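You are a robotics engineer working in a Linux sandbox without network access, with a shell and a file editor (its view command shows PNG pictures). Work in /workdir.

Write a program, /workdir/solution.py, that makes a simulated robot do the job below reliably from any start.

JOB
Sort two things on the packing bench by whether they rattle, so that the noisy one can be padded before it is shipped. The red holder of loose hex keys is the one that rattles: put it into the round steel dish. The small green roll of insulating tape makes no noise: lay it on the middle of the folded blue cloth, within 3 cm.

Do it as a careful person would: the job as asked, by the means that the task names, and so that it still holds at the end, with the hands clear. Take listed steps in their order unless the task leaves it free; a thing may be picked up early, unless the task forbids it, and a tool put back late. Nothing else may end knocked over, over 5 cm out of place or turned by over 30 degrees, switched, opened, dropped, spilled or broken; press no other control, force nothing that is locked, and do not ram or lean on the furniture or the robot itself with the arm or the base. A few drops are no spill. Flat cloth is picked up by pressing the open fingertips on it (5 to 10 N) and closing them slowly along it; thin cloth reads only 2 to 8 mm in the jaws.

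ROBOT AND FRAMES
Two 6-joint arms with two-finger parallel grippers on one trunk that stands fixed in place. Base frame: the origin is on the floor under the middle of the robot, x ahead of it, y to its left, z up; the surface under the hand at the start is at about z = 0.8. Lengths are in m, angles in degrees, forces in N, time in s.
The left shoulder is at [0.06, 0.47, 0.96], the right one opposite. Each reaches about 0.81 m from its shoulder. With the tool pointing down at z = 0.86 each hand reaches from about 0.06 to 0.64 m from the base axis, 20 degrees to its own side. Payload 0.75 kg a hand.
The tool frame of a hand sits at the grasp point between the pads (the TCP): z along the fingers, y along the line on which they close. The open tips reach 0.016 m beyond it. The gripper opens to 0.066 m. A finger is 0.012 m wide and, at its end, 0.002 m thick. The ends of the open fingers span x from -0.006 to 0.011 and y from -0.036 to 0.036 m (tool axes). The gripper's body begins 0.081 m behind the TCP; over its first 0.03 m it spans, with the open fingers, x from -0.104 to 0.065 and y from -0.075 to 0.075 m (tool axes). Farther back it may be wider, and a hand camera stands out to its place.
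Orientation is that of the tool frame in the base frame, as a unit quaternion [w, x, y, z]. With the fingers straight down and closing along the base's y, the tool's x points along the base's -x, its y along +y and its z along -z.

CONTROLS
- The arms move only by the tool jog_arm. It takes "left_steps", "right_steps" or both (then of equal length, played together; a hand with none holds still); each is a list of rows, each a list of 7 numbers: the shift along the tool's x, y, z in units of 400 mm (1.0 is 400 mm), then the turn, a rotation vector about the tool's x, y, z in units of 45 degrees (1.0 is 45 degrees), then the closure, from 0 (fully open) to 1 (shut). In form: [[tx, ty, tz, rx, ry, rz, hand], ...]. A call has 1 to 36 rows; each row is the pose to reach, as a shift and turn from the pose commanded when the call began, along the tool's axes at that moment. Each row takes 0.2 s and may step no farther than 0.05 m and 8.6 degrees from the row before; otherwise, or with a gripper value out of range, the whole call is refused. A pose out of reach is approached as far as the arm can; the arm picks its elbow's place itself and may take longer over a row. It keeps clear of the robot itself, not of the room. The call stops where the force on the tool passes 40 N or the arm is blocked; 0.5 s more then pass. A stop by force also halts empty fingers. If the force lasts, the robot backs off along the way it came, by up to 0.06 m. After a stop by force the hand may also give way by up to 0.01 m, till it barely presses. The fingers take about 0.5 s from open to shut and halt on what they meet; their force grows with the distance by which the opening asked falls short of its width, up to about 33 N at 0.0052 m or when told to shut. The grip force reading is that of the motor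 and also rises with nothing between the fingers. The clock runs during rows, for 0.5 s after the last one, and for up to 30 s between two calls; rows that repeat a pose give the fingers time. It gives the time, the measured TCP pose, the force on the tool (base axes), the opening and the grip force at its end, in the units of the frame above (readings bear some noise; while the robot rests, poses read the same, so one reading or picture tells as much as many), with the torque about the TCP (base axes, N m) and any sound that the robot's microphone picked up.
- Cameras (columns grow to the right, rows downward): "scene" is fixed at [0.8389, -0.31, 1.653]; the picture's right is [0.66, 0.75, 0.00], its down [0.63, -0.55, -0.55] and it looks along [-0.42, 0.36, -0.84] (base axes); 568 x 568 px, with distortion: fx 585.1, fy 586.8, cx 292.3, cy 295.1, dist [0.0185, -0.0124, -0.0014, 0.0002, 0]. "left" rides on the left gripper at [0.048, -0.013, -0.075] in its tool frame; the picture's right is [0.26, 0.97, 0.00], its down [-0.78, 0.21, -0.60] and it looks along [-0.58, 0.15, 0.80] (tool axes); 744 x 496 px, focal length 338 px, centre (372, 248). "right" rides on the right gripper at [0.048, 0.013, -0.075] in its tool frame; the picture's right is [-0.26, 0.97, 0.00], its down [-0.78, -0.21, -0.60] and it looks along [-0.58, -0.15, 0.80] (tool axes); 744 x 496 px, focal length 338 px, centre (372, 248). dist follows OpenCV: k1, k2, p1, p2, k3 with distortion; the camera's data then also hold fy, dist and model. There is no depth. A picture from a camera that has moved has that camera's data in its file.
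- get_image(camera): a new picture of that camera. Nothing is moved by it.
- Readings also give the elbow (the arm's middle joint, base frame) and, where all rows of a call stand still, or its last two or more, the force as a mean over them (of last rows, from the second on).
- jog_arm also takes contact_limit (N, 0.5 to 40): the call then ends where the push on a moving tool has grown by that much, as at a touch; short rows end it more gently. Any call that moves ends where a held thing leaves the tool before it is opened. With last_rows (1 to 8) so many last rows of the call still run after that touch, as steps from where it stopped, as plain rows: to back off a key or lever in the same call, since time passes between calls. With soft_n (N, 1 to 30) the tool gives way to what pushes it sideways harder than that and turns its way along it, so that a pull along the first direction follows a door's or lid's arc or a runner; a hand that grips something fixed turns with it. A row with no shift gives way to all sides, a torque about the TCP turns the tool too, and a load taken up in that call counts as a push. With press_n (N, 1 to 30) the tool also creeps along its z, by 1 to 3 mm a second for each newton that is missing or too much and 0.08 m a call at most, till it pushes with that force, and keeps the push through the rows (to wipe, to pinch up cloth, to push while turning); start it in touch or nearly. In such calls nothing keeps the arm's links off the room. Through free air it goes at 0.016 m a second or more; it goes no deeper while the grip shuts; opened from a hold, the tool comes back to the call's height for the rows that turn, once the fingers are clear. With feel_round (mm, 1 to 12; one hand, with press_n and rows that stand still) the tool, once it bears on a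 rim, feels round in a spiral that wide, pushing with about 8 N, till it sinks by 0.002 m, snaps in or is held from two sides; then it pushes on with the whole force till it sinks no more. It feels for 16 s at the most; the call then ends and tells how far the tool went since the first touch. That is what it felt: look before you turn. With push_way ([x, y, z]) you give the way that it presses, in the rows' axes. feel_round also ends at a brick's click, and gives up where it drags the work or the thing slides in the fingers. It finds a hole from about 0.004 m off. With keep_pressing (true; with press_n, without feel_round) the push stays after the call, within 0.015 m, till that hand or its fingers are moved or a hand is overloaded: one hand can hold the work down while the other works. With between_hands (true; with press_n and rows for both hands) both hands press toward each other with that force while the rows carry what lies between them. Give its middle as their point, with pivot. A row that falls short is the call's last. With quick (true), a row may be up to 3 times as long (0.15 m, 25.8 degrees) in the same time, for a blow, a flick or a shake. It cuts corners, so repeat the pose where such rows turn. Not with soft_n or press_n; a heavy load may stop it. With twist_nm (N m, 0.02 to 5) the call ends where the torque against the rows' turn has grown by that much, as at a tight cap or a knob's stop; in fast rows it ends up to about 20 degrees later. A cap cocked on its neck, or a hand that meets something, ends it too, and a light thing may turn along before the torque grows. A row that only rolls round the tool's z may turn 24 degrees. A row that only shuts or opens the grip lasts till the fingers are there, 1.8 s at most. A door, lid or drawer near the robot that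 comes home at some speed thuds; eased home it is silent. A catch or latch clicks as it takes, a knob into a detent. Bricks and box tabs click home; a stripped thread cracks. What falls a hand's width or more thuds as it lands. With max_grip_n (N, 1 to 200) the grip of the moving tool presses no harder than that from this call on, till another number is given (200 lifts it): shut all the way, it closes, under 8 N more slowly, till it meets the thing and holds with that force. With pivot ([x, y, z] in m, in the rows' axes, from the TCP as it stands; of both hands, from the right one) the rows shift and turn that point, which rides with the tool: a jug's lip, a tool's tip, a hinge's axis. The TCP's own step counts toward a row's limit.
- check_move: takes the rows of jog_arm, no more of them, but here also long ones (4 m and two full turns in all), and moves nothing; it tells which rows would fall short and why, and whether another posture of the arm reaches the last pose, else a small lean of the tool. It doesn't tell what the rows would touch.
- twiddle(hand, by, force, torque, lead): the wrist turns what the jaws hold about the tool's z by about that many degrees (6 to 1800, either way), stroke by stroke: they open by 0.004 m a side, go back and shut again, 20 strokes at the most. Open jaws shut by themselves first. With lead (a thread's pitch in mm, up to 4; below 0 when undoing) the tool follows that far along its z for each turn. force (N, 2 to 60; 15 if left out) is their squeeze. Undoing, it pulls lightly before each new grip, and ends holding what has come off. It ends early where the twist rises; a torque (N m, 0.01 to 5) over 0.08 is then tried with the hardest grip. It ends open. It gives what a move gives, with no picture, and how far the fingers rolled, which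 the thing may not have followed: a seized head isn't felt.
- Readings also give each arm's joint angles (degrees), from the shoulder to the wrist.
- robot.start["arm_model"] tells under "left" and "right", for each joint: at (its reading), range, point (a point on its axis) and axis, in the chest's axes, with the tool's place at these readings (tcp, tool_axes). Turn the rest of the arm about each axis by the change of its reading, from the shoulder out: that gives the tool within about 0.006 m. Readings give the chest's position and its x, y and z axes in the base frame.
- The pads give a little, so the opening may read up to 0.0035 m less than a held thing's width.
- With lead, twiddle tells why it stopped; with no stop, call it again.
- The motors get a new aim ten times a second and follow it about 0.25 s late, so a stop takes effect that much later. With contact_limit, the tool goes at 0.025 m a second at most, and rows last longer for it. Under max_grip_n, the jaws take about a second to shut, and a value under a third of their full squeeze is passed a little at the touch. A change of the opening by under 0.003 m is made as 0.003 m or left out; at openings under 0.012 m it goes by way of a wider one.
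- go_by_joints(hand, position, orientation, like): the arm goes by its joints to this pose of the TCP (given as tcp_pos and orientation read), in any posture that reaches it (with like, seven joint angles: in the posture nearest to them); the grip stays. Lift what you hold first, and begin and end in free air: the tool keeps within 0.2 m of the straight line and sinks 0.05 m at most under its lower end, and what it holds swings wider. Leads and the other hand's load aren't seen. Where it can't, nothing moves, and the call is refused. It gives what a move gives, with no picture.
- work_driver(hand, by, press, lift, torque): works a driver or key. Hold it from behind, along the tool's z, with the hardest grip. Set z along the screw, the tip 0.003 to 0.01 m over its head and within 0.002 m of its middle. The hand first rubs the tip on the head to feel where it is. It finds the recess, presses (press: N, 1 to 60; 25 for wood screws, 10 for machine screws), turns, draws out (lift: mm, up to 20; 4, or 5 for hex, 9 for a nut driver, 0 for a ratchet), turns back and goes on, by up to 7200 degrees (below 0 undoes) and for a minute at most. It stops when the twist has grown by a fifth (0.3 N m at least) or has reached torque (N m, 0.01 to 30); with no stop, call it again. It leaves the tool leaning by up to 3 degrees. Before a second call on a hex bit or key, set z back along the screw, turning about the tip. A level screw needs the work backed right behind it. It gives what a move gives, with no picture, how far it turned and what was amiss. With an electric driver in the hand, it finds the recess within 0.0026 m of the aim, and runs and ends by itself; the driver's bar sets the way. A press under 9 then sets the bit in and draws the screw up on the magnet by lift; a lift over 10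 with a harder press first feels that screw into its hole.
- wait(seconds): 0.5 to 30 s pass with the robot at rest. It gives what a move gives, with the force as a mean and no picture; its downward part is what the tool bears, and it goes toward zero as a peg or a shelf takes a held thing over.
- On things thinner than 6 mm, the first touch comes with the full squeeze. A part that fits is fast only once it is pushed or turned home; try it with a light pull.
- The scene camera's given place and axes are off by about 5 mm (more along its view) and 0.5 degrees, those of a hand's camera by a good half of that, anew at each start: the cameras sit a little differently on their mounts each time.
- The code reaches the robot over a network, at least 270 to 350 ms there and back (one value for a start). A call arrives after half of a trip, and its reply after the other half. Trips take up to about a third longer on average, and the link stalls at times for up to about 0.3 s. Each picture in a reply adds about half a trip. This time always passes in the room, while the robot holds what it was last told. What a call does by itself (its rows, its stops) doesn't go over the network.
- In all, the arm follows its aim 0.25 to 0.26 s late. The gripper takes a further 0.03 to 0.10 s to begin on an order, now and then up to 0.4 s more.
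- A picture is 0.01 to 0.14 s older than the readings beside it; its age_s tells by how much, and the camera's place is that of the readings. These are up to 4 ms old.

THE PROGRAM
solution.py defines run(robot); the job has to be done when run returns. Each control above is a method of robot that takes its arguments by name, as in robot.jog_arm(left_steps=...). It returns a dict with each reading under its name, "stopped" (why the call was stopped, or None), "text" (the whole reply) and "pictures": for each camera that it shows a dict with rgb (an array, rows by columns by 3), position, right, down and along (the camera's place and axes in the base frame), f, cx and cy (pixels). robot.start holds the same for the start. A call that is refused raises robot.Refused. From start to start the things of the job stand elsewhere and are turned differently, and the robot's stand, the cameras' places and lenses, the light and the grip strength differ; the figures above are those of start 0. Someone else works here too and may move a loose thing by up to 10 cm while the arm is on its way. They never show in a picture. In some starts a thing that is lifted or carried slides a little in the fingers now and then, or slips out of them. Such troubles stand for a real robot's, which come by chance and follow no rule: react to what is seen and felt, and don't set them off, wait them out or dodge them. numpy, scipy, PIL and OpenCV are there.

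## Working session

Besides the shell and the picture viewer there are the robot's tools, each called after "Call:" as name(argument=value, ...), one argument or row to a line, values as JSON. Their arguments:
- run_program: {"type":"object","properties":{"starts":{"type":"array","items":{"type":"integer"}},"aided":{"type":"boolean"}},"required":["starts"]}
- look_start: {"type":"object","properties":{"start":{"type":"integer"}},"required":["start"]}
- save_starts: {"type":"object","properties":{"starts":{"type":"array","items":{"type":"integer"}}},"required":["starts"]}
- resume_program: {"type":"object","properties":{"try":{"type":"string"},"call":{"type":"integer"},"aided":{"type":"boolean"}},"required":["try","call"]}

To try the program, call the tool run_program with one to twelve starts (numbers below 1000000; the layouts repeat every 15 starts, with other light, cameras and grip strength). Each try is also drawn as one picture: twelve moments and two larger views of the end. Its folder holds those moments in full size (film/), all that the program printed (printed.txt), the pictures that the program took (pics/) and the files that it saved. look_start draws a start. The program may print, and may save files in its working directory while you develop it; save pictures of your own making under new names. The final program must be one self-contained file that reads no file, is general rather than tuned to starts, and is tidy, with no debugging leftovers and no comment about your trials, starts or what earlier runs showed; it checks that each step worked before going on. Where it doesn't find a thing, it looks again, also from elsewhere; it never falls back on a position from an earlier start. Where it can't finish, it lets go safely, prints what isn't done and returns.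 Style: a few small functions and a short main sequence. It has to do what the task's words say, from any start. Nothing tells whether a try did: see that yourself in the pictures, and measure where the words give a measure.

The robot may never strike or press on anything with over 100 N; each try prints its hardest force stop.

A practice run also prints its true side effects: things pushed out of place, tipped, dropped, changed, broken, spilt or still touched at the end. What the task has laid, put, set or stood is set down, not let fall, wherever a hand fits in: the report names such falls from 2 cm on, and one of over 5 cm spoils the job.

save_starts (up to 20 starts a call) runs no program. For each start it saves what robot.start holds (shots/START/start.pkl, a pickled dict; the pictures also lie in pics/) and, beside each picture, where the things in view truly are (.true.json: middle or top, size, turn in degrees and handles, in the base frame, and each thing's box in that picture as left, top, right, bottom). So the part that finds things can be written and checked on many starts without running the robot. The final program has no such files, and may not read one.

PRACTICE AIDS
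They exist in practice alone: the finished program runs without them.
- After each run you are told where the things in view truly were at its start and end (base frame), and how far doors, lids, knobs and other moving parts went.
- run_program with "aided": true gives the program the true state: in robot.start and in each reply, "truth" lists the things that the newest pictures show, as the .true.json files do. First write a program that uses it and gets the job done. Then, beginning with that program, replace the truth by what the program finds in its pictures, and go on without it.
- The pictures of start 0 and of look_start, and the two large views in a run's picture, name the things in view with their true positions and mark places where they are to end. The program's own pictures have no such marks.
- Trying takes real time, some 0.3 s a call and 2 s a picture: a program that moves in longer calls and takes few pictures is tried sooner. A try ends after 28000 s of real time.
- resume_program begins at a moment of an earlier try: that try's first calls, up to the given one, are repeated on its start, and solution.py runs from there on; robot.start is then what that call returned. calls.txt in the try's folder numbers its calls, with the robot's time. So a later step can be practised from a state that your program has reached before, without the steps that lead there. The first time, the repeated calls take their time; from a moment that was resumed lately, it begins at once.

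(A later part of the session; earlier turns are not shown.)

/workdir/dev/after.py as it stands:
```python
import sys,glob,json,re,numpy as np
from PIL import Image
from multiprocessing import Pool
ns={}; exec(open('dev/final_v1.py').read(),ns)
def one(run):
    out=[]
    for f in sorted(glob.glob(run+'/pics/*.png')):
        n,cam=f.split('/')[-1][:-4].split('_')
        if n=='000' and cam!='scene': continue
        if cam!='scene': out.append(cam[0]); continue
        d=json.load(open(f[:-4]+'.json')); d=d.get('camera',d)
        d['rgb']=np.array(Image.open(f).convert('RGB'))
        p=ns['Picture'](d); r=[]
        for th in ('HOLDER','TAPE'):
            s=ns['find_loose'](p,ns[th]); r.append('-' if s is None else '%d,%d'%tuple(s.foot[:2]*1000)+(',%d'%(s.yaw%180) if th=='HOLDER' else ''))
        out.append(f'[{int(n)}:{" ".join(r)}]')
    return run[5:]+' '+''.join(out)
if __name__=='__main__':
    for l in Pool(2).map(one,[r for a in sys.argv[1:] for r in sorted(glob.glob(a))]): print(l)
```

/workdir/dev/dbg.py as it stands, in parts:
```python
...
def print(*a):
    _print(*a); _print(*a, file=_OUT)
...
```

Call:
run_program(
  starts=[451509,451510,451511,451512,451513,451514,870004,870010,870011,870012,870013,870014],
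)

```text
start 451509: the program ran to its end; ended at 187 s after 90 calls; force stops 0; side effects: none; picture: runs/031_start451509/film.png
truly, at the start (base frame, m): hex key set middle [0.315, 0.213, 0.814], turned -57.0 degrees; steel parts dish middle [0.557, 0.274, 0.821], turned 24.0 degrees; insulating tape middle [0.325, -0.01, 0.809], turned 5.0 degrees; folded cleaning cloth middle [0.38, -0.222, 0.81], turned 104.0 degrees
truly, at the end (base frame, m): hex key set middle [0.559, 0.278, 0.828], turned -19.0 degrees; steel parts dish middle [0.557, 0.274, 0.821], turned 24.0 degrees; insulating tape middle [0.381, -0.226, 0.83], turned -21.0 degrees; folded cleaning cloth middle [0.38, -0.222, 0.81], turned 104.0 degrees

start 451510: the program ran to its end; ended at 187 s after 93 calls; force stops 0; side effects: none; picture: runs/031_start451510/film.png
truly, at the start (base frame, m): hex key set middle [0.312, 0.187, 0.814], turned 120.0 degrees; steel parts dish middle [0.737, 0.216, 0.821], turned -174.0 degrees; insulating tape middle [0.529, 0.013, 0.809], turned -169.0 degrees; folded cleaning cloth middle [0.485, -0.174, 0.81], turned 76.0 degrees; tare key middle [0.695, -0.275, 0.85], slid to -0.0 (shut 0.0, open 0.002)
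truly, at the end (base frame, m): hex key set middle [0.743, 0.212, 0.828], turned 158.0 degrees; steel parts dish middle [0.74, 0.215, 0.821], turned -174.0 degrees; insulating tape middle [0.476, -0.172, 0.83], turned 164.0 degrees; folded cleaning cloth middle [0.485, -0.174, 0.81], turned 76.0 degrees; pen middle [0.58, 0.6, 0.805], turned -96.0 degrees
truly, parts that move: tare key slides from 0 (shut) to 2 (open) mm: -0 at the start, -0 to -0 on the way, -0 at the end

start 451511: the program ran to its end; ended at 208 s after 101 calls; force stops 0; side effects: none; picture: runs/031_start451511/film.png
truly, at the start (base frame, m): hex key set middle [0.443, 0.222, 0.814], turned -61.0 degrees; steel parts dish middle [0.679, 0.201, 0.821], turned -2.0 degrees; insulating tape middle [0.504, 0.006, 0.809], turned 147.0 degrees; folded cleaning cloth middle [0.34, -0.12, 0.81], turned -7.0 degrees
truly, at the end (base frame, m): hex key set middle [0.679, 0.217, 0.828], turned -15.0 degrees; steel parts dish middle [0.678, 0.206, 0.821], turned 3.0 degrees; insulating tape middle [0.339, -0.119, 0.83], turned 132.0 degrees; folded cleaning cloth middle [0.34, -0.12, 0.81], turned -7.0 degrees; shipping label middle [0.54, -0.54, 0.801], turned -85.0 degrees; tare key middle [0.645, -0.275, 0.85], slid to -0.0 (shut 0.0, open 0.002)
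truly, parts that move: tare key slides from 0 (shut) to 2 (open) mm: -0 at the start, -0 to -0 on the way, -0 at the end

start 451512: the program ran to its end; ended at 170 s after 82 calls; force stops 0; side effects: none; picture: runs/031_start451512/film.png
truly, at the start (base frame, m): hex key set middle [0.371, 0.115, 0.814], turned -61.0 degrees; steel parts dish middle [0.685, 0.298, 0.821], turned 41.0 degrees; insulating tape middle [0.403, -0.026, 0.809], turned 159.0 degrees; folded cleaning cloth middle [0.575, -0.1, 0.81], turned -14.0 degrees
truly, at the end (base frame, m): hex key set middle [0.688, 0.304, 0.828], turned -14.0 degrees; steel parts dish middle [0.685, 0.298, 0.821], turned 41.0 degrees; insulating tape middle [0.571, -0.102, 0.83], turned 142.0 degrees; folded cleaning cloth middle [0.574, -0.101, 0.81], turned -14.0 degrees
truly, parts that move: tare key slides from 0 (shut) to 2 (open) mm: -0 at the start, -0 to -0 on the way, -0 at the end

start 451513: the program ran to its end; ended at 174 s after 86 calls; force stops 0; side effects: none; picture: runs/031_start451513/film.png
truly, at the start (base frame, m): hex key set middle [0.498, 0.189, 0.814], turned -46.0 degrees; steel parts dish middle [0.715, 0.172, 0.821], turned 143.0 degrees; insulating tape middle [0.41, 0.084, 0.809], turned -156.0 degrees; folded cleaning cloth middle [0.449, -0.159, 0.81], turned 107.0 degrees
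truly, at the end (base frame, m): hex key set middle [0.717, 0.171, 0.828], turned -27.0 degrees; steel parts dish middle [0.715, 0.171, 0.821], turned 142.0 degrees; insulating tape middle [0.446, -0.159, 0.83], turned -166.0 degrees; folded cleaning cloth middle [0.449, -0.159, 0.81], turned 107.0 degrees
truly, parts that move: tare key slides from 0 (shut) to 2 (open) mm: -0 at the start, -0 to -0 on the way, -0 at the end

start 451514: the program ran to its end; ended at 179 s after 87 calls; force stops 0; side effects: none; picture: runs/031_start451514/film.png
truly, at the start (base frame, m): hex key set middle [0.328, 0.055, 0.814], turned 178.0 degrees; steel parts dish middle [0.563, 0.272, 0.821], turned 173.0 degrees; insulating tape middle [0.465, 0.075, 0.809], turned -35.0 degrees; folded cleaning cloth middle [0.458, -0.127, 0.81], turned -94.0 degrees
truly, at the end (base frame, m): hex key set middle [0.566, 0.267, 0.828], turned 157.0 degrees; steel parts dish middle [0.563, 0.272, 0.821], turned 173.0 degrees; insulating tape middle [0.461, -0.125, 0.83], turned -54.0 degrees; folded cleaning cloth middle [0.458, -0.127, 0.81], turned -94.0 degrees; pen middle [0.53, 0.6, 0.805], turned -96.0 degrees; tare key middle [0.645, -0.275, 0.85], slid to -0.0 (shut 0.0, open 0.002); marker pen middle [0.6, 0.58, 0.809], turned -82.0 degrees
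truly, parts that move: tare key slides from 0 (shut) to 2 (open) mm: -0 at the start, -0 to -0 on the way, -0 at the end

start 870004: the program ran to its end; ended at 370 s after 178 calls; force stops 0; side effects: none; picture: runs/031_start870004/film.png
truly, at the start (base frame, m): hex key set middle [0.442, 0.153, 0.814], turned 89.0 degrees; steel parts dish middle [0.688, 0.132, 0.821], turned -103.0 degrees; insulating tape middle [0.323, 0.055, 0.809], turned -111.0 degrees; folded cleaning cloth middle [0.544, -0.085, 0.81], turned -21.0 degrees
truly, at the end (base frame, m): hex key set middle [0.692, 0.128, 0.828], turned 151.0 degrees; steel parts dish middle [0.688, 0.132, 0.821], turned -103.0 degrees; insulating tape middle [0.541, -0.086, 0.83], turned -125.0 degrees; folded cleaning cloth middle [0.544, -0.085, 0.81], turned -21.0 degrees
truly, parts that move: tare key slides from 0 (shut) to 2 (open) mm: -0 at the start, -0 to -0 on the way, -0 at the end

start 870010: the program ran to its end; ended at 318 s after 146 calls; force stops 0; side effects: none; picture: runs/031_start870010/film.png
truly, at the start (base frame, m): hex key set middle [0.312, 0.187, 0.814], turned 120.0 degrees; steel parts dish middle [0.737, 0.216, 0.821], turned -174.0 degrees; insulating tape middle [0.529, 0.013, 0.809], turned -169.0 degrees; folded cleaning cloth middle [0.485, -0.174, 0.81], turned 76.0 degrees
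truly, at the end (base frame, m): hex key set middle [0.738, 0.221, 0.828], turned 160.0 degrees; steel parts dish middle [0.737, 0.217, 0.821], turned -172.0 degrees; insulating tape middle [0.481, -0.17, 0.83], turned 169.0 degrees; folded cleaning cloth middle [0.485, -0.174, 0.81], turned 76.0 degrees; pen middle [0.58, 0.6, 0.805], turned -96.0 degrees
truly, parts that move: tare key slides from 0 (shut) to 2 (open) mm: -0 at the start, -0 to -0 on the way, -0 at the end

start 870011: the program ran to its end; ended at 198 s after 97 calls; force stops 0; side effects: none; picture: runs/031_start870011/film.png
truly, at the start (base frame, m): hex key set middle [0.443, 0.222, 0.814], turned -61.0 degrees; steel parts dish middle [0.679, 0.201, 0.821], turned -2.0 degrees; insulating tape middle [0.504, 0.006, 0.809], turned 147.0 degrees; folded cleaning cloth middle [0.34, -0.12, 0.81], turned -7.0 degrees; tare key middle [0.645, -0.275, 0.85], slid to -0.0 (shut 0.0, open 0.002)
truly, at the end (base frame, m): hex key set middle [0.681, 0.211, 0.828], turned -16.0 degrees; steel parts dish middle [0.681, 0.203, 0.821], turned 1.0 degrees; insulating tape middle [0.34, -0.118, 0.83], turned 143.0 degrees; folded cleaning cloth middle [0.34, -0.12, 0.81], turned -7.0 degrees; shipping label middle [0.54, -0.54, 0.801], turned -85.0 degrees; pen middle [0.53, 0.6, 0.805], turned -96.0 degrees; tare key middle [0.645, -0.275, 0.85], slid to -0.0 (shut 0.0, open 0.002); marker pen middle [0.6, 0.58, 0.809], turned -82.0 degrees
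truly, parts that move: tare key slides from 0 (shut) to 2 (open) mm: -0 at the start, -0 to -0 on the way, -0 at the end

start 870012: the program ran to its end; ended at 173 s after 86 calls; force stops 0; side effects: none; picture: runs/031_start870012/film.png
truly, at the start (base frame, m): hex key set middle [0.371, 0.115, 0.814], turned -61.0 degrees; steel parts dish middle [0.685, 0.298, 0.821], turned 41.0 degrees; insulating tape middle [0.403, -0.026, 0.809], turned 159.0 degrees; folded cleaning cloth middle [0.575, -0.1, 0.81], turned -14.0 degrees
truly, at the end (base frame, m): hex key set middle [0.688, 0.304, 0.828], turned -14.0 degrees; steel parts dish middle [0.685, 0.298, 0.821], turned 41.0 degrees; insulating tape middle [0.571, -0.103, 0.83], turned 145.0 degrees; folded cleaning cloth middle [0.568, -0.104, 0.81], turned -13.0 degrees; shipping label middle [0.64, -0.54, 0.801], turned -85.0 degrees
truly, parts that move: tare key slides from 0 (shut) to 2 (open) mm: -0 at the start, -0 to -0 on the way, -0 at the end

start 870013: the program ran to its end; ended at 172 s after 82 calls; force stops 0; side effects: none; picture: runs/031_start870013/film.png
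truly, at the start (base frame, m): hex key set middle [0.498, 0.189, 0.814], turned -46.0 degrees; steel parts dish middle [0.715, 0.172, 0.821], turned 143.0 degrees; insulating tape middle [0.41, 0.084, 0.809], turned -156.0 degrees; folded cleaning cloth middle [0.449, -0.159, 0.81], turned 107.0 degrees
truly, at the end (base frame, m): hex key set middle [0.717, 0.17, 0.828], turned -26.0 degrees; steel parts dish middle [0.715, 0.172, 0.821], turned 143.0 degrees; insulating tape middle [0.445, -0.157, 0.83], turned -166.0 degrees; folded cleaning cloth middle [0.449, -0.159, 0.81], turned 107.0 degrees
truly, parts that move: tare key slides from 0 (shut) to 2 (open) mm: -0 at the start, -0 to -0 on the way, -0 at the end

start 870014: the program ran to its end; ended at 193 s after 97 calls; force stops 0; side effects: none; picture: runs/031_start870014/film.png
truly, at the start (base frame, m): hex key set middle [0.328, 0.055, 0.814], turned 178.0 degrees; steel parts dish middle [0.563, 0.272, 0.821], turned 173.0 degrees; insulating tape middle [0.465, 0.075, 0.809], turned -35.0 degrees; folded cleaning cloth middle [0.458, -0.127, 0.81], turned -94.0 degrees
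truly, at the end (base frame, m): hex key set middle [0.568, 0.277, 0.828], turned 156.0 degrees; steel parts dish middle [0.564, 0.271, 0.821], turned 173.0 degrees; insulating tape middle [0.457, -0.128, 0.83], turned -77.0 degrees; folded cleaning cloth middle [0.458, -0.127, 0.81], turned -94.0 degrees; pen middle [0.53, 0.6, 0.805], turned -96.0 degrees; tare key middle [0.645, -0.275, 0.85], slid to -0.0 (shut 0.0, open 0.002); marker pen middle [0.6, 0.58, 0.809], turned -82.0 degrees
truly, parts that move: tare key slides from 0 (shut) to 2 (open) mm: -0 at the start, -0 to -0 on the way, -0 at the end
```

```bash
cd /workdir && cat runs/029_*/printed.txt runs/030_*/printed.txt runs/031_*/printed.txt; python - <<'E'
import glob,re
for r in sorted(glob.glob('runs/029_*')+glob.glob('runs/03[01]_*')):
    seq=''.join(f.split('_')[-1][0] for f in sorted(glob.glob(r+'/pics/*.png')) if '/000_' not in f)
    plain=re.fullmatch(r'sl+slssr+srsss',seq)
    gi=[l.split()[0] for l in open(r+'/calls.txt') if 'get_image' in l]
    if not plain: print(r[5:],' '.join(c+n for c,n in zip(seq,gi)))
E
```

```text
029_start30001 s3 l6 l12 l22 s23 l25 s40 s41 r44 r46 r53 s57 r60 r62 r69 r79 s80 r82 s96 s97 s98
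029_start30005 s3 l6 l13 l17 l24 l35 s36 l38 s56 s57 r60 r66 r77 s78 r80 s94 r97 s99 s100
029_start30006 s3 l6 l13 s24 l27 l34 l44 s45 l47 s63 s64 r67 r73 r83 s84 r86 s101 s102 s103
030_start451500 s3 l6 l13 l22 s34 l37 l44 l54 s55 l57 s75 s76 r79 r86 r96 s97 r99 s113 s114 s115
030_start451504 s3 l6 l13 l23 s24 l26 s27 s44 s45 r47 r50 r57 r67 s68 r70 s86 r89 s91 s92 r94
030_start451507 s3 l6 l12 s24 l27 l33 l43 s44 l46 s63 s64 r67 r70 r78 r89 s90 r92 s106 s107 s108
030_start451508 s3 l6 l8 l15 l19 l26 s38 l41 l43 l50 l60 s61 l63 s79 s80 r83 r85 r92 r101 s102 r104 s119 s120 s121
031_start870004 s3 l6 l8 l15 s19 l22 l24 l31 s43 l46 l48 l55 s67 l70 l77 l87 s88 l90 s106 s107 r110 r113 r121 s133 r136 r139 r147 r157 s158 r160 s176 s177 s178
031_start870010 s3 l5 l8 l15 s27 l30 l33 l40 s52 l55 l58 l65 l76 s77 l79 s98 l101 s103 r106 r112 r123 s124 r126 s141 s142 l144 s146
```

View /workdir/runs/031_start870004/film.png

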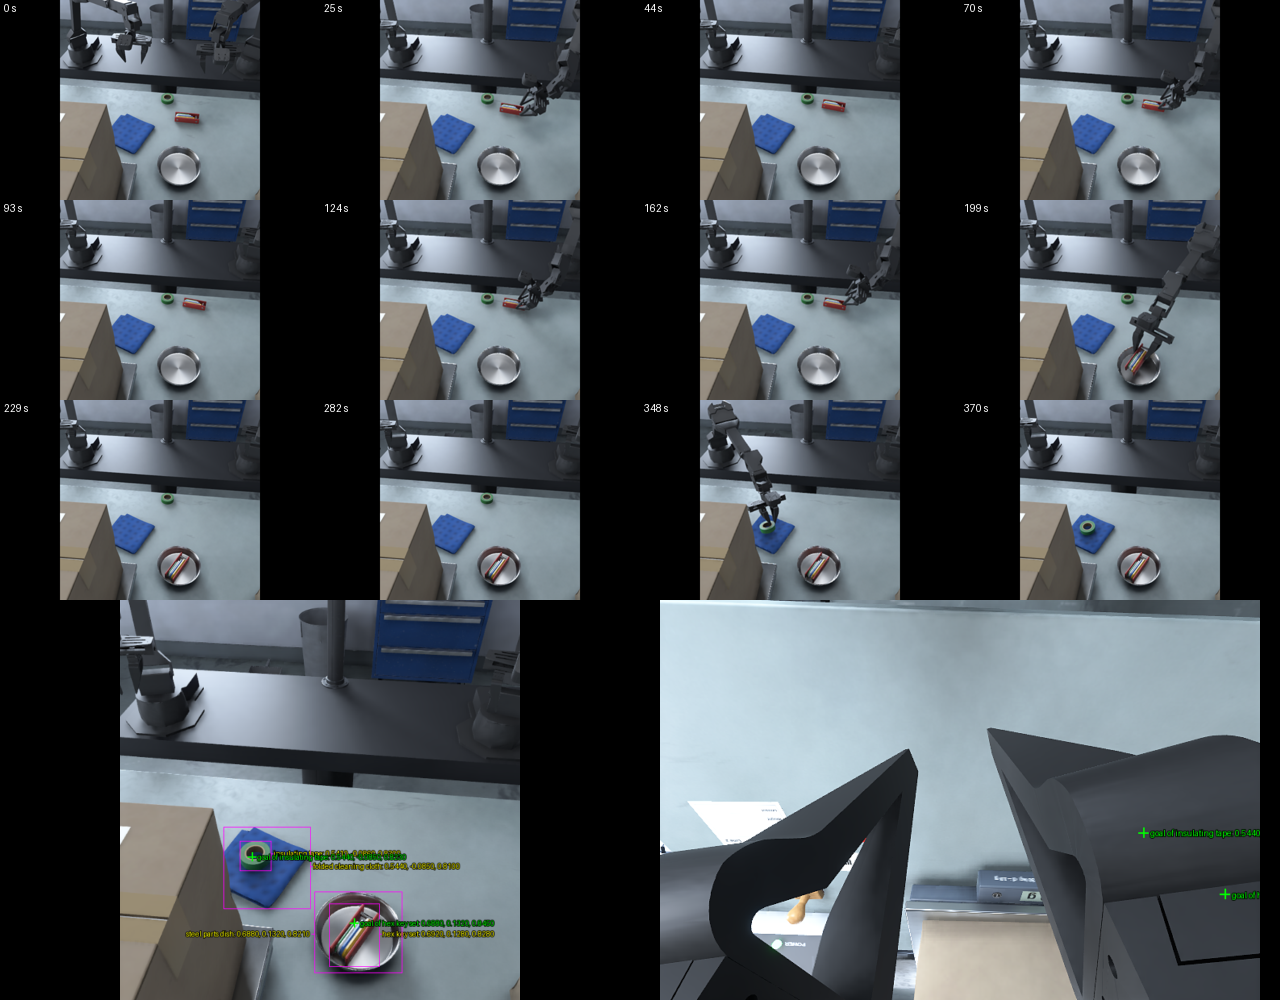

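View /workdir/runs/031_start870010/film.png

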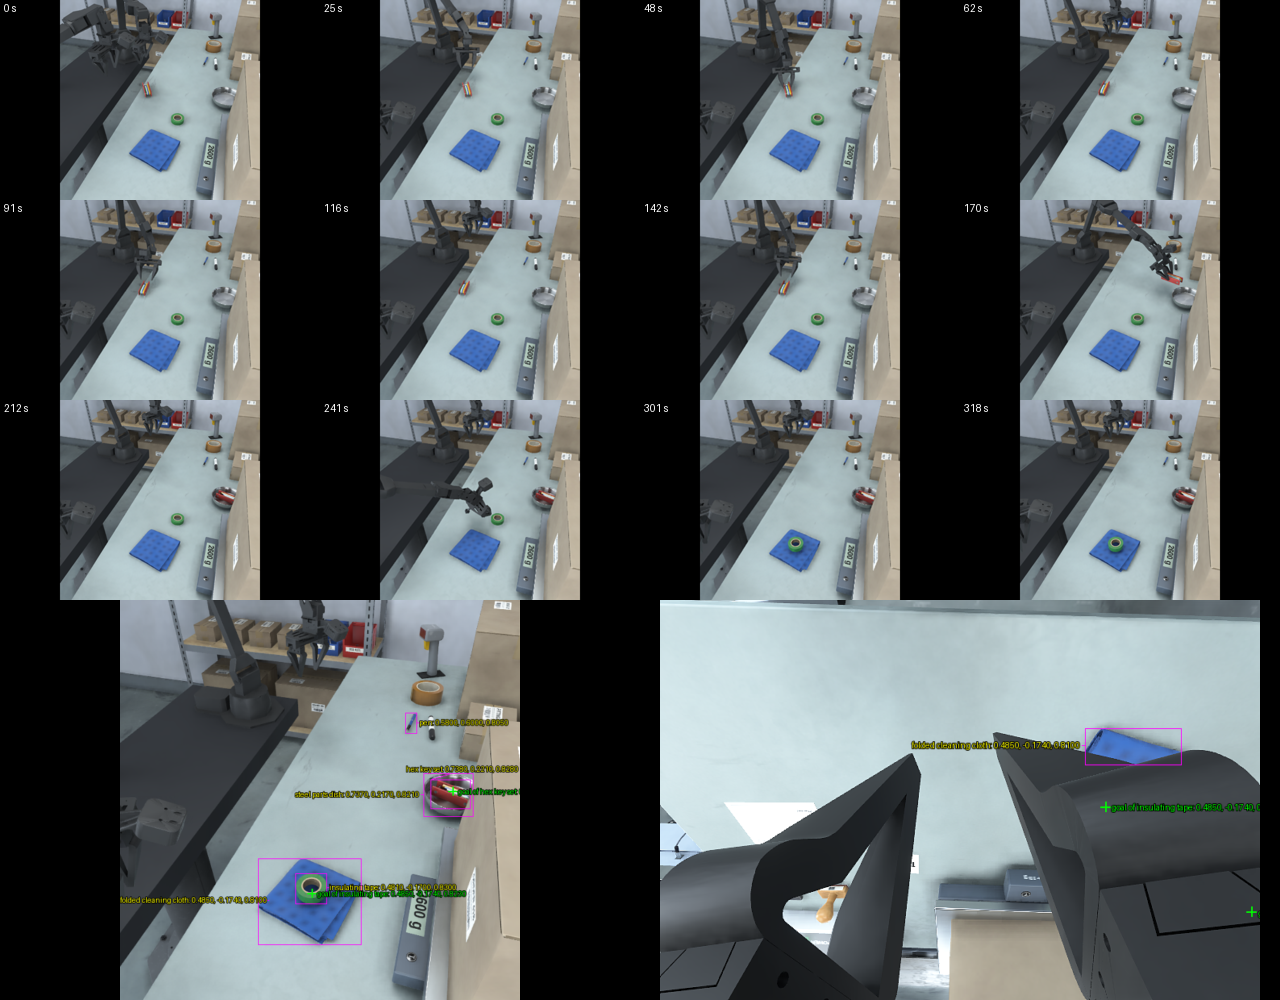

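```bash
cd /workdir && cat > solution.py <<'E'
def run(robot):
    s = robot.start
    print(s['stopped'], [(h, s[h + '_tcp_pos'], s[h + '_gripper_width']) for h in ('left', 'right')])
E
python - <<'E'
for r,a,b in (('029_start30006',13,24),('030_start451500',22,34),('030_start451507',12,24),('030_start451508',26,38),('031_start870004',31,43),('031_start870004',55,67),('031_start870004',121,133),('031_start870010',15,27),('031_start870010',40,52)):
    t=[float(l.split()[1]) for l in open(f'runs/{r}/calls.txt')]
    print(r,' '.join(f'{n}:{t[n-1]-t[n-2]:.1f}' for n in range(a+1,b+1)))
E
```

```text
029_start30006 14:2.2 15:1.8 16:1.6 17:1.7 18:1.6 19:2.1 20:2.8 21:2.0 22:2.2 23:4.8 24:0.2
030_start451500 23:2.4 24:1.9 25:1.7 26:1.7 27:1.5 28:2.2 29:3.3 30:2.1 31:1.9 32:2.1 33:4.7 34:0.3
030_start451507 13:2.4 14:1.9 15:1.6 16:1.6 17:1.8 18:2.2 19:3.0 20:1.9 21:1.9 22:2.0 23:4.4 24:0.4
030_start451508 27:2.3 28:1.8 29:1.6 30:1.6 31:1.6 32:2.1 33:2.9 34:2.0 35:1.8 36:2.4 37:3.8 38:0.3
031_start870004 32:2.4 33:1.8 34:1.7 35:1.6 36:1.5 37:2.1 38:2.7 39:2.3 40:1.8 41:2.5 42:4.7 43:0.3
031_start870004 56:2.4 57:1.9 58:1.6 59:1.7 60:1.6 61:2.1 62:2.8 63:2.2 64:1.9 65:2.0 66:4.7 67:0.4
031_start870004 122:2.2 123:1.9 124:1.6 125:1.7 126:1.6 127:2.3 128:2.8 129:2.4 130:2.0 131:2.1 132:5.4 133:0.4
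031_start870010 16:2.3 17:1.8 18:1.6 19:1.6 20:1.6 21:2.1 22:3.2 23:1.8 24:1.7 25:2.5 26:4.2 27:0.3
031_start870010 41:2.5 42:1.8 43:1.6 44:1.6 45:1.6 46:2.2 47:2.7 48:2.3 49:2.8 50:1.8 51:4.2 52:0.3
```

Call:
resume_program(
  try="029_start30006",
  call=21,
)

```text
start 30006: the program ran to its end; ended at 47 s after 0 calls; force stops 0; side effects: hex key set is still touched; picture: runs/032_start30006/film.png
truly, at the start (base frame, m): hex key set middle [0.399, 0.158, 0.814], turned -147.0 degrees; steel parts dish middle [0.572, 0.123, 0.821], turned 22.0 degrees; insulating tape middle [0.532, -0.061, 0.809], turned 0.0 degrees; folded cleaning cloth middle [0.481, -0.335, 0.81], turned 110.0 degrees
truly, at the end (base frame, m): hex key set middle [0.395, 0.162, 0.89], turned -147.0 degrees; steel parts dish middle [0.572, 0.123, 0.821], turned 22.0 degrees; insulating tape middle [0.532, -0.061, 0.809], turned 0.0 degrees; folded cleaning cloth middle [0.481, -0.335, 0.81], turned 110.0 degrees; shipping label middle [0.59, -0.59, 0.801], turned -85.0 degrees
None [('left', [0.387, 0.1501, 0.9016], 0.0354), ('right', [0.2924, -0.3992, 1.0451], 0.066)]
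```

Call:
resume_program(
  try="030_start451500",
  call=31,
)

```text
start 451500: the program ran to its end; ended at 65 s after 0 calls; force stops 0; side effects: none; picture: runs/033_start451500/film.png
truly, at the start (base frame, m): hex key set middle [0.375, 0.106, 0.814], turned -51.0 degrees; steel parts dish middle [0.565, 0.213, 0.821], turned -47.0 degrees; insulating tape middle [0.334, -0.113, 0.809], turned 151.0 degrees; folded cleaning cloth middle [0.564, -0.161, 0.81], turned 175.0 degrees
truly, at the end (base frame, m): hex key set middle [0.368, 0.117, 0.814], turned -38.0 degrees; steel parts dish middle [0.565, 0.213, 0.821], turned -47.0 degrees; insulating tape middle [0.334, -0.113, 0.809], turned 151.0 degrees; folded cleaning cloth middle [0.564, -0.161, 0.81], turned 175.0 degrees; shipping label middle [0.59, -0.59, 0.801], turned -85.0 degrees
None [('left', [0.3632, 0.1217, 0.9022], 0.0), ('right', [0.2919, -0.3985, 1.0442], 0.0659)]
```

Call:
resume_program(
  try="030_start451507",
  call=21,
)

```text
start 451507: the program ran to its end; ended at 47 s after 0 calls; force stops 0; side effects: none; picture: runs/034_start451507/film.png
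truly, at the start (base frame, m): hex key set middle [0.278, 0.157, 0.814], turned -57.0 degrees; steel parts dish middle [0.607, 0.11, 0.821], turned 33.0 degrees; insulating tape middle [0.297, -0.021, 0.809], turned 90.0 degrees; folded cleaning cloth middle [0.467, -0.335, 0.81], turned -140.0 degrees; tare key middle [0.645, -0.325, 0.85], slid to -0.0 (shut 0.0, open 0.002)
truly, at the end (base frame, m): hex key set middle [0.278, 0.161, 0.814], turned -56.0 degrees; steel parts dish middle [0.607, 0.11, 0.821], turned 33.0 degrees; insulating tape middle [0.297, -0.021, 0.809], turned 90.0 degrees; folded cleaning cloth middle [0.467, -0.335, 0.81], turned -140.0 degrees; shipping label middle [0.54, -0.59, 0.801], turned -85.0 degrees; tare key middle [0.645, -0.325, 0.85], slid to -0.0 (shut 0.0, open 0.002)
truly, parts that move: tare key slides from 0 (shut) to 2 (open) mm: -0 at the start, -0 to -0 on the way, -0 at the end
None [('left', [0.2698, 0.1776, 0.903], 0.0), ('right', [0.293, -0.3997, 1.0451], 0.066)]
```

Call:
resume_program(
  try="030_start451508",
  call=35,
)

```text
start 451508: the program ran to its end; ended at 71 s after 0 calls; force stops 0; side effects: none; picture: runs/035_start451508/film.png
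truly, at the start (base frame, m): hex key set middle [0.326, 0.253, 0.814], turned 159.0 degrees; steel parts dish middle [0.512, 0.21, 0.821], turned -161.0 degrees; insulating tape middle [0.348, -0.015, 0.809], turned -109.0 degrees; folded cleaning cloth middle [0.51, -0.118, 0.81], turned -18.0 degrees
truly, at the end (base frame, m): hex key set middle [0.366, 0.299, 0.814], turned 163.0 degrees; steel parts dish middle [0.512, 0.21, 0.821], turned -161.0 degrees; insulating tape middle [0.348, -0.015, 0.809], turned -109.0 degrees; folded cleaning cloth middle [0.51, -0.118, 0.81], turned -18.0 degrees; shipping label middle [0.59, -0.54, 0.801], turned -85.0 degrees; marker pen middle [0.65, 0.58, 0.809], turned -82.0 degrees
None [('left', [0.356, 0.2996, 0.9013], 0.0), ('right', [0.292, -0.4, 1.0443], 0.0661)]
```

Call:
resume_program(
  try="031_start870004",
  call=40,
)

```text
start 870004: the program ran to its end; ended at 86 s after 0 calls; force stops 0; side effects: none; picture: runs/036_start870004/film.png
truly, at the start (base frame, m): hex key set middle [0.442, 0.153, 0.814], turned 89.0 degrees; steel parts dish middle [0.688, 0.132, 0.821], turned -103.0 degrees; insulating tape middle [0.323, 0.055, 0.809], turned -111.0 degrees; folded cleaning cloth middle [0.544, -0.085, 0.81], turned -21.0 degrees
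truly, at the end (base frame, m): hex key set middle [0.35, 0.184, 0.814], turned 81.0 degrees; steel parts dish middle [0.688, 0.132, 0.821], turned -103.0 degrees; insulating tape middle [0.323, 0.055, 0.809], turned -111.0 degrees; folded cleaning cloth middle [0.544, -0.085, 0.81], turned -21.0 degrees; shipping label middle [0.59, -0.59, 0.801], turned -85.0 degrees
truly, parts that move: tare key slides from 0 (shut) to 2 (open) mm: -0 at the start, -0 to -0 on the way, -0 at the end
None [('left', [0.3614, 0.1978, 0.9028], 0.0), ('right', [0.2924, -0.4005, 1.0466], 0.0659)]
```

Call:
resume_program(
  try="031_start870004",
  call=130,
)

```text
start 870004: the program ran to its end; ended at 275 s after 0 calls; force stops 0; side effects: insulating tape is still touched; picture: runs/037_start870004/film.png
truly, at the start (base frame, m): hex key set middle [0.442, 0.153, 0.814], turned 89.0 degrees; steel parts dish middle [0.688, 0.132, 0.821], turned -103.0 degrees; insulating tape middle [0.323, 0.055, 0.809], turned -111.0 degrees; folded cleaning cloth middle [0.544, -0.085, 0.81], turned -21.0 degrees
truly, at the end (base frame, m): hex key set middle [0.364, 0.172, 0.818], turned 76.0 degrees; steel parts dish middle [0.688, 0.132, 0.821], turned -103.0 degrees; insulating tape middle [0.325, 0.053, 0.917], turned -106.0 degrees; folded cleaning cloth middle [0.544, -0.085, 0.81], turned -21.0 degrees; pen middle [0.58, 0.55, 0.805], turned -96.0 degrees
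None [('left', [0.2897, 0.4012, 1.0804], 0.0518), ('right', [0.306, 0.057, 0.9284], 0.0135)]
```

Call:
resume_program(
  try="031_start870010",
  call=24,
)

```text
start 870010: the program ran to its end; ended at 55 s after 0 calls; force stops 0; side effects: none; picture: runs/038_start870010/film.png
truly, at the start (base frame, m): hex key set middle [0.312, 0.187, 0.814], turned 120.0 degrees; steel parts dish middle [0.737, 0.216, 0.821], turned -174.0 degrees; insulating tape middle [0.529, 0.013, 0.809], turned -169.0 degrees; folded cleaning cloth middle [0.485, -0.174, 0.81], turned 76.0 degrees
truly, at the end (base frame, m): hex key set middle [0.294, 0.193, 0.814], turned 94.0 degrees; steel parts dish middle [0.737, 0.216, 0.821], turned -174.0 degrees; insulating tape middle [0.529, 0.013, 0.809], turned -169.0 degrees; folded cleaning cloth middle [0.485, -0.174, 0.81], turned 76.0 degrees; shipping label middle [0.59, -0.54, 0.801], turned -85.0 degrees
None [('left', [0.2968, 0.2033, 0.9023], 0.0), ('right', [0.2925, -0.3989, 1.0451], 0.066)]
```

```bash
cd /workdir && cp dev/final_v2.py solution.py && md5sum solution.py runs/031_start870014/solution.py runs/029_start30000/solution.py && python dev/after.py runs/029_start30006 runs/029_start30001 runs/031_start870004 && tail -12 solution.py
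```

```text
43b29328f0c94b6ab41870fc04d71469  solution.py
43b29328f0c94b6ab41870fc04d71469  runs/031_start870014/solution.py
43b29328f0c94b6ab41870fc04d71469  runs/029_start30000/solution.py
029_start30006 [0:399,152,34 535,-65][4:398,152,34 535,-65]ll[31:391,138,41 535,-65]lll[58:463,169,145 535,-65]l[81:573,121,147 535,-65][82:573,121,147 535,-65]rrr[106:573,121,147 355,-430]r[126:573,121,147 473,-356][127:573,121,147 473,-356][128:573,121,147 473,-356]
029_start30001 [0:352,164,134 255,-41][4:351,164,134 254,-41]lll[30:496,72,146 254,-41]l[53:583,82,148 254,-41][54:583,81,148 255,-41]rrr[74:583,82,148 344,-39]rrrr[102:583,82,148 247,-348]r[121:583,82,148 352,-241][122:583,82,148 352,-241][123:583,82,148 353,-241]
031_start870004 [0:449,163,88 329,67][4:449,163,89 329,67]lll[25:369,192,80 329,67]lll[56:358,196,79 329,67]lll[86:357,199,79 329,67]lll[111:544,186,152 329,67]l[132:- 329,67][133:- 329,67]rrr[162:- 327,64]rrrr[189:- 407,-155]r[208:- 528,-83][209:- 528,-82][210:- 528,-82]
                bring_in(hand, job, close)


def run(robot):
    readings = dict(robot.start)
    hands = {side: Hand(robot, readings, side) for side in ('left', 'right')}
    for job in JOBS:
        do_job(robot, hands, job)
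    undone = [job for job in JOBS if not do_job(robot, hands, job)]     # both have to hold at the end
    park(hands)
    for job in undone:
        print(f'Not done: the {job.thing.name} is not seen in its place, the {job.goal.name}.')
```

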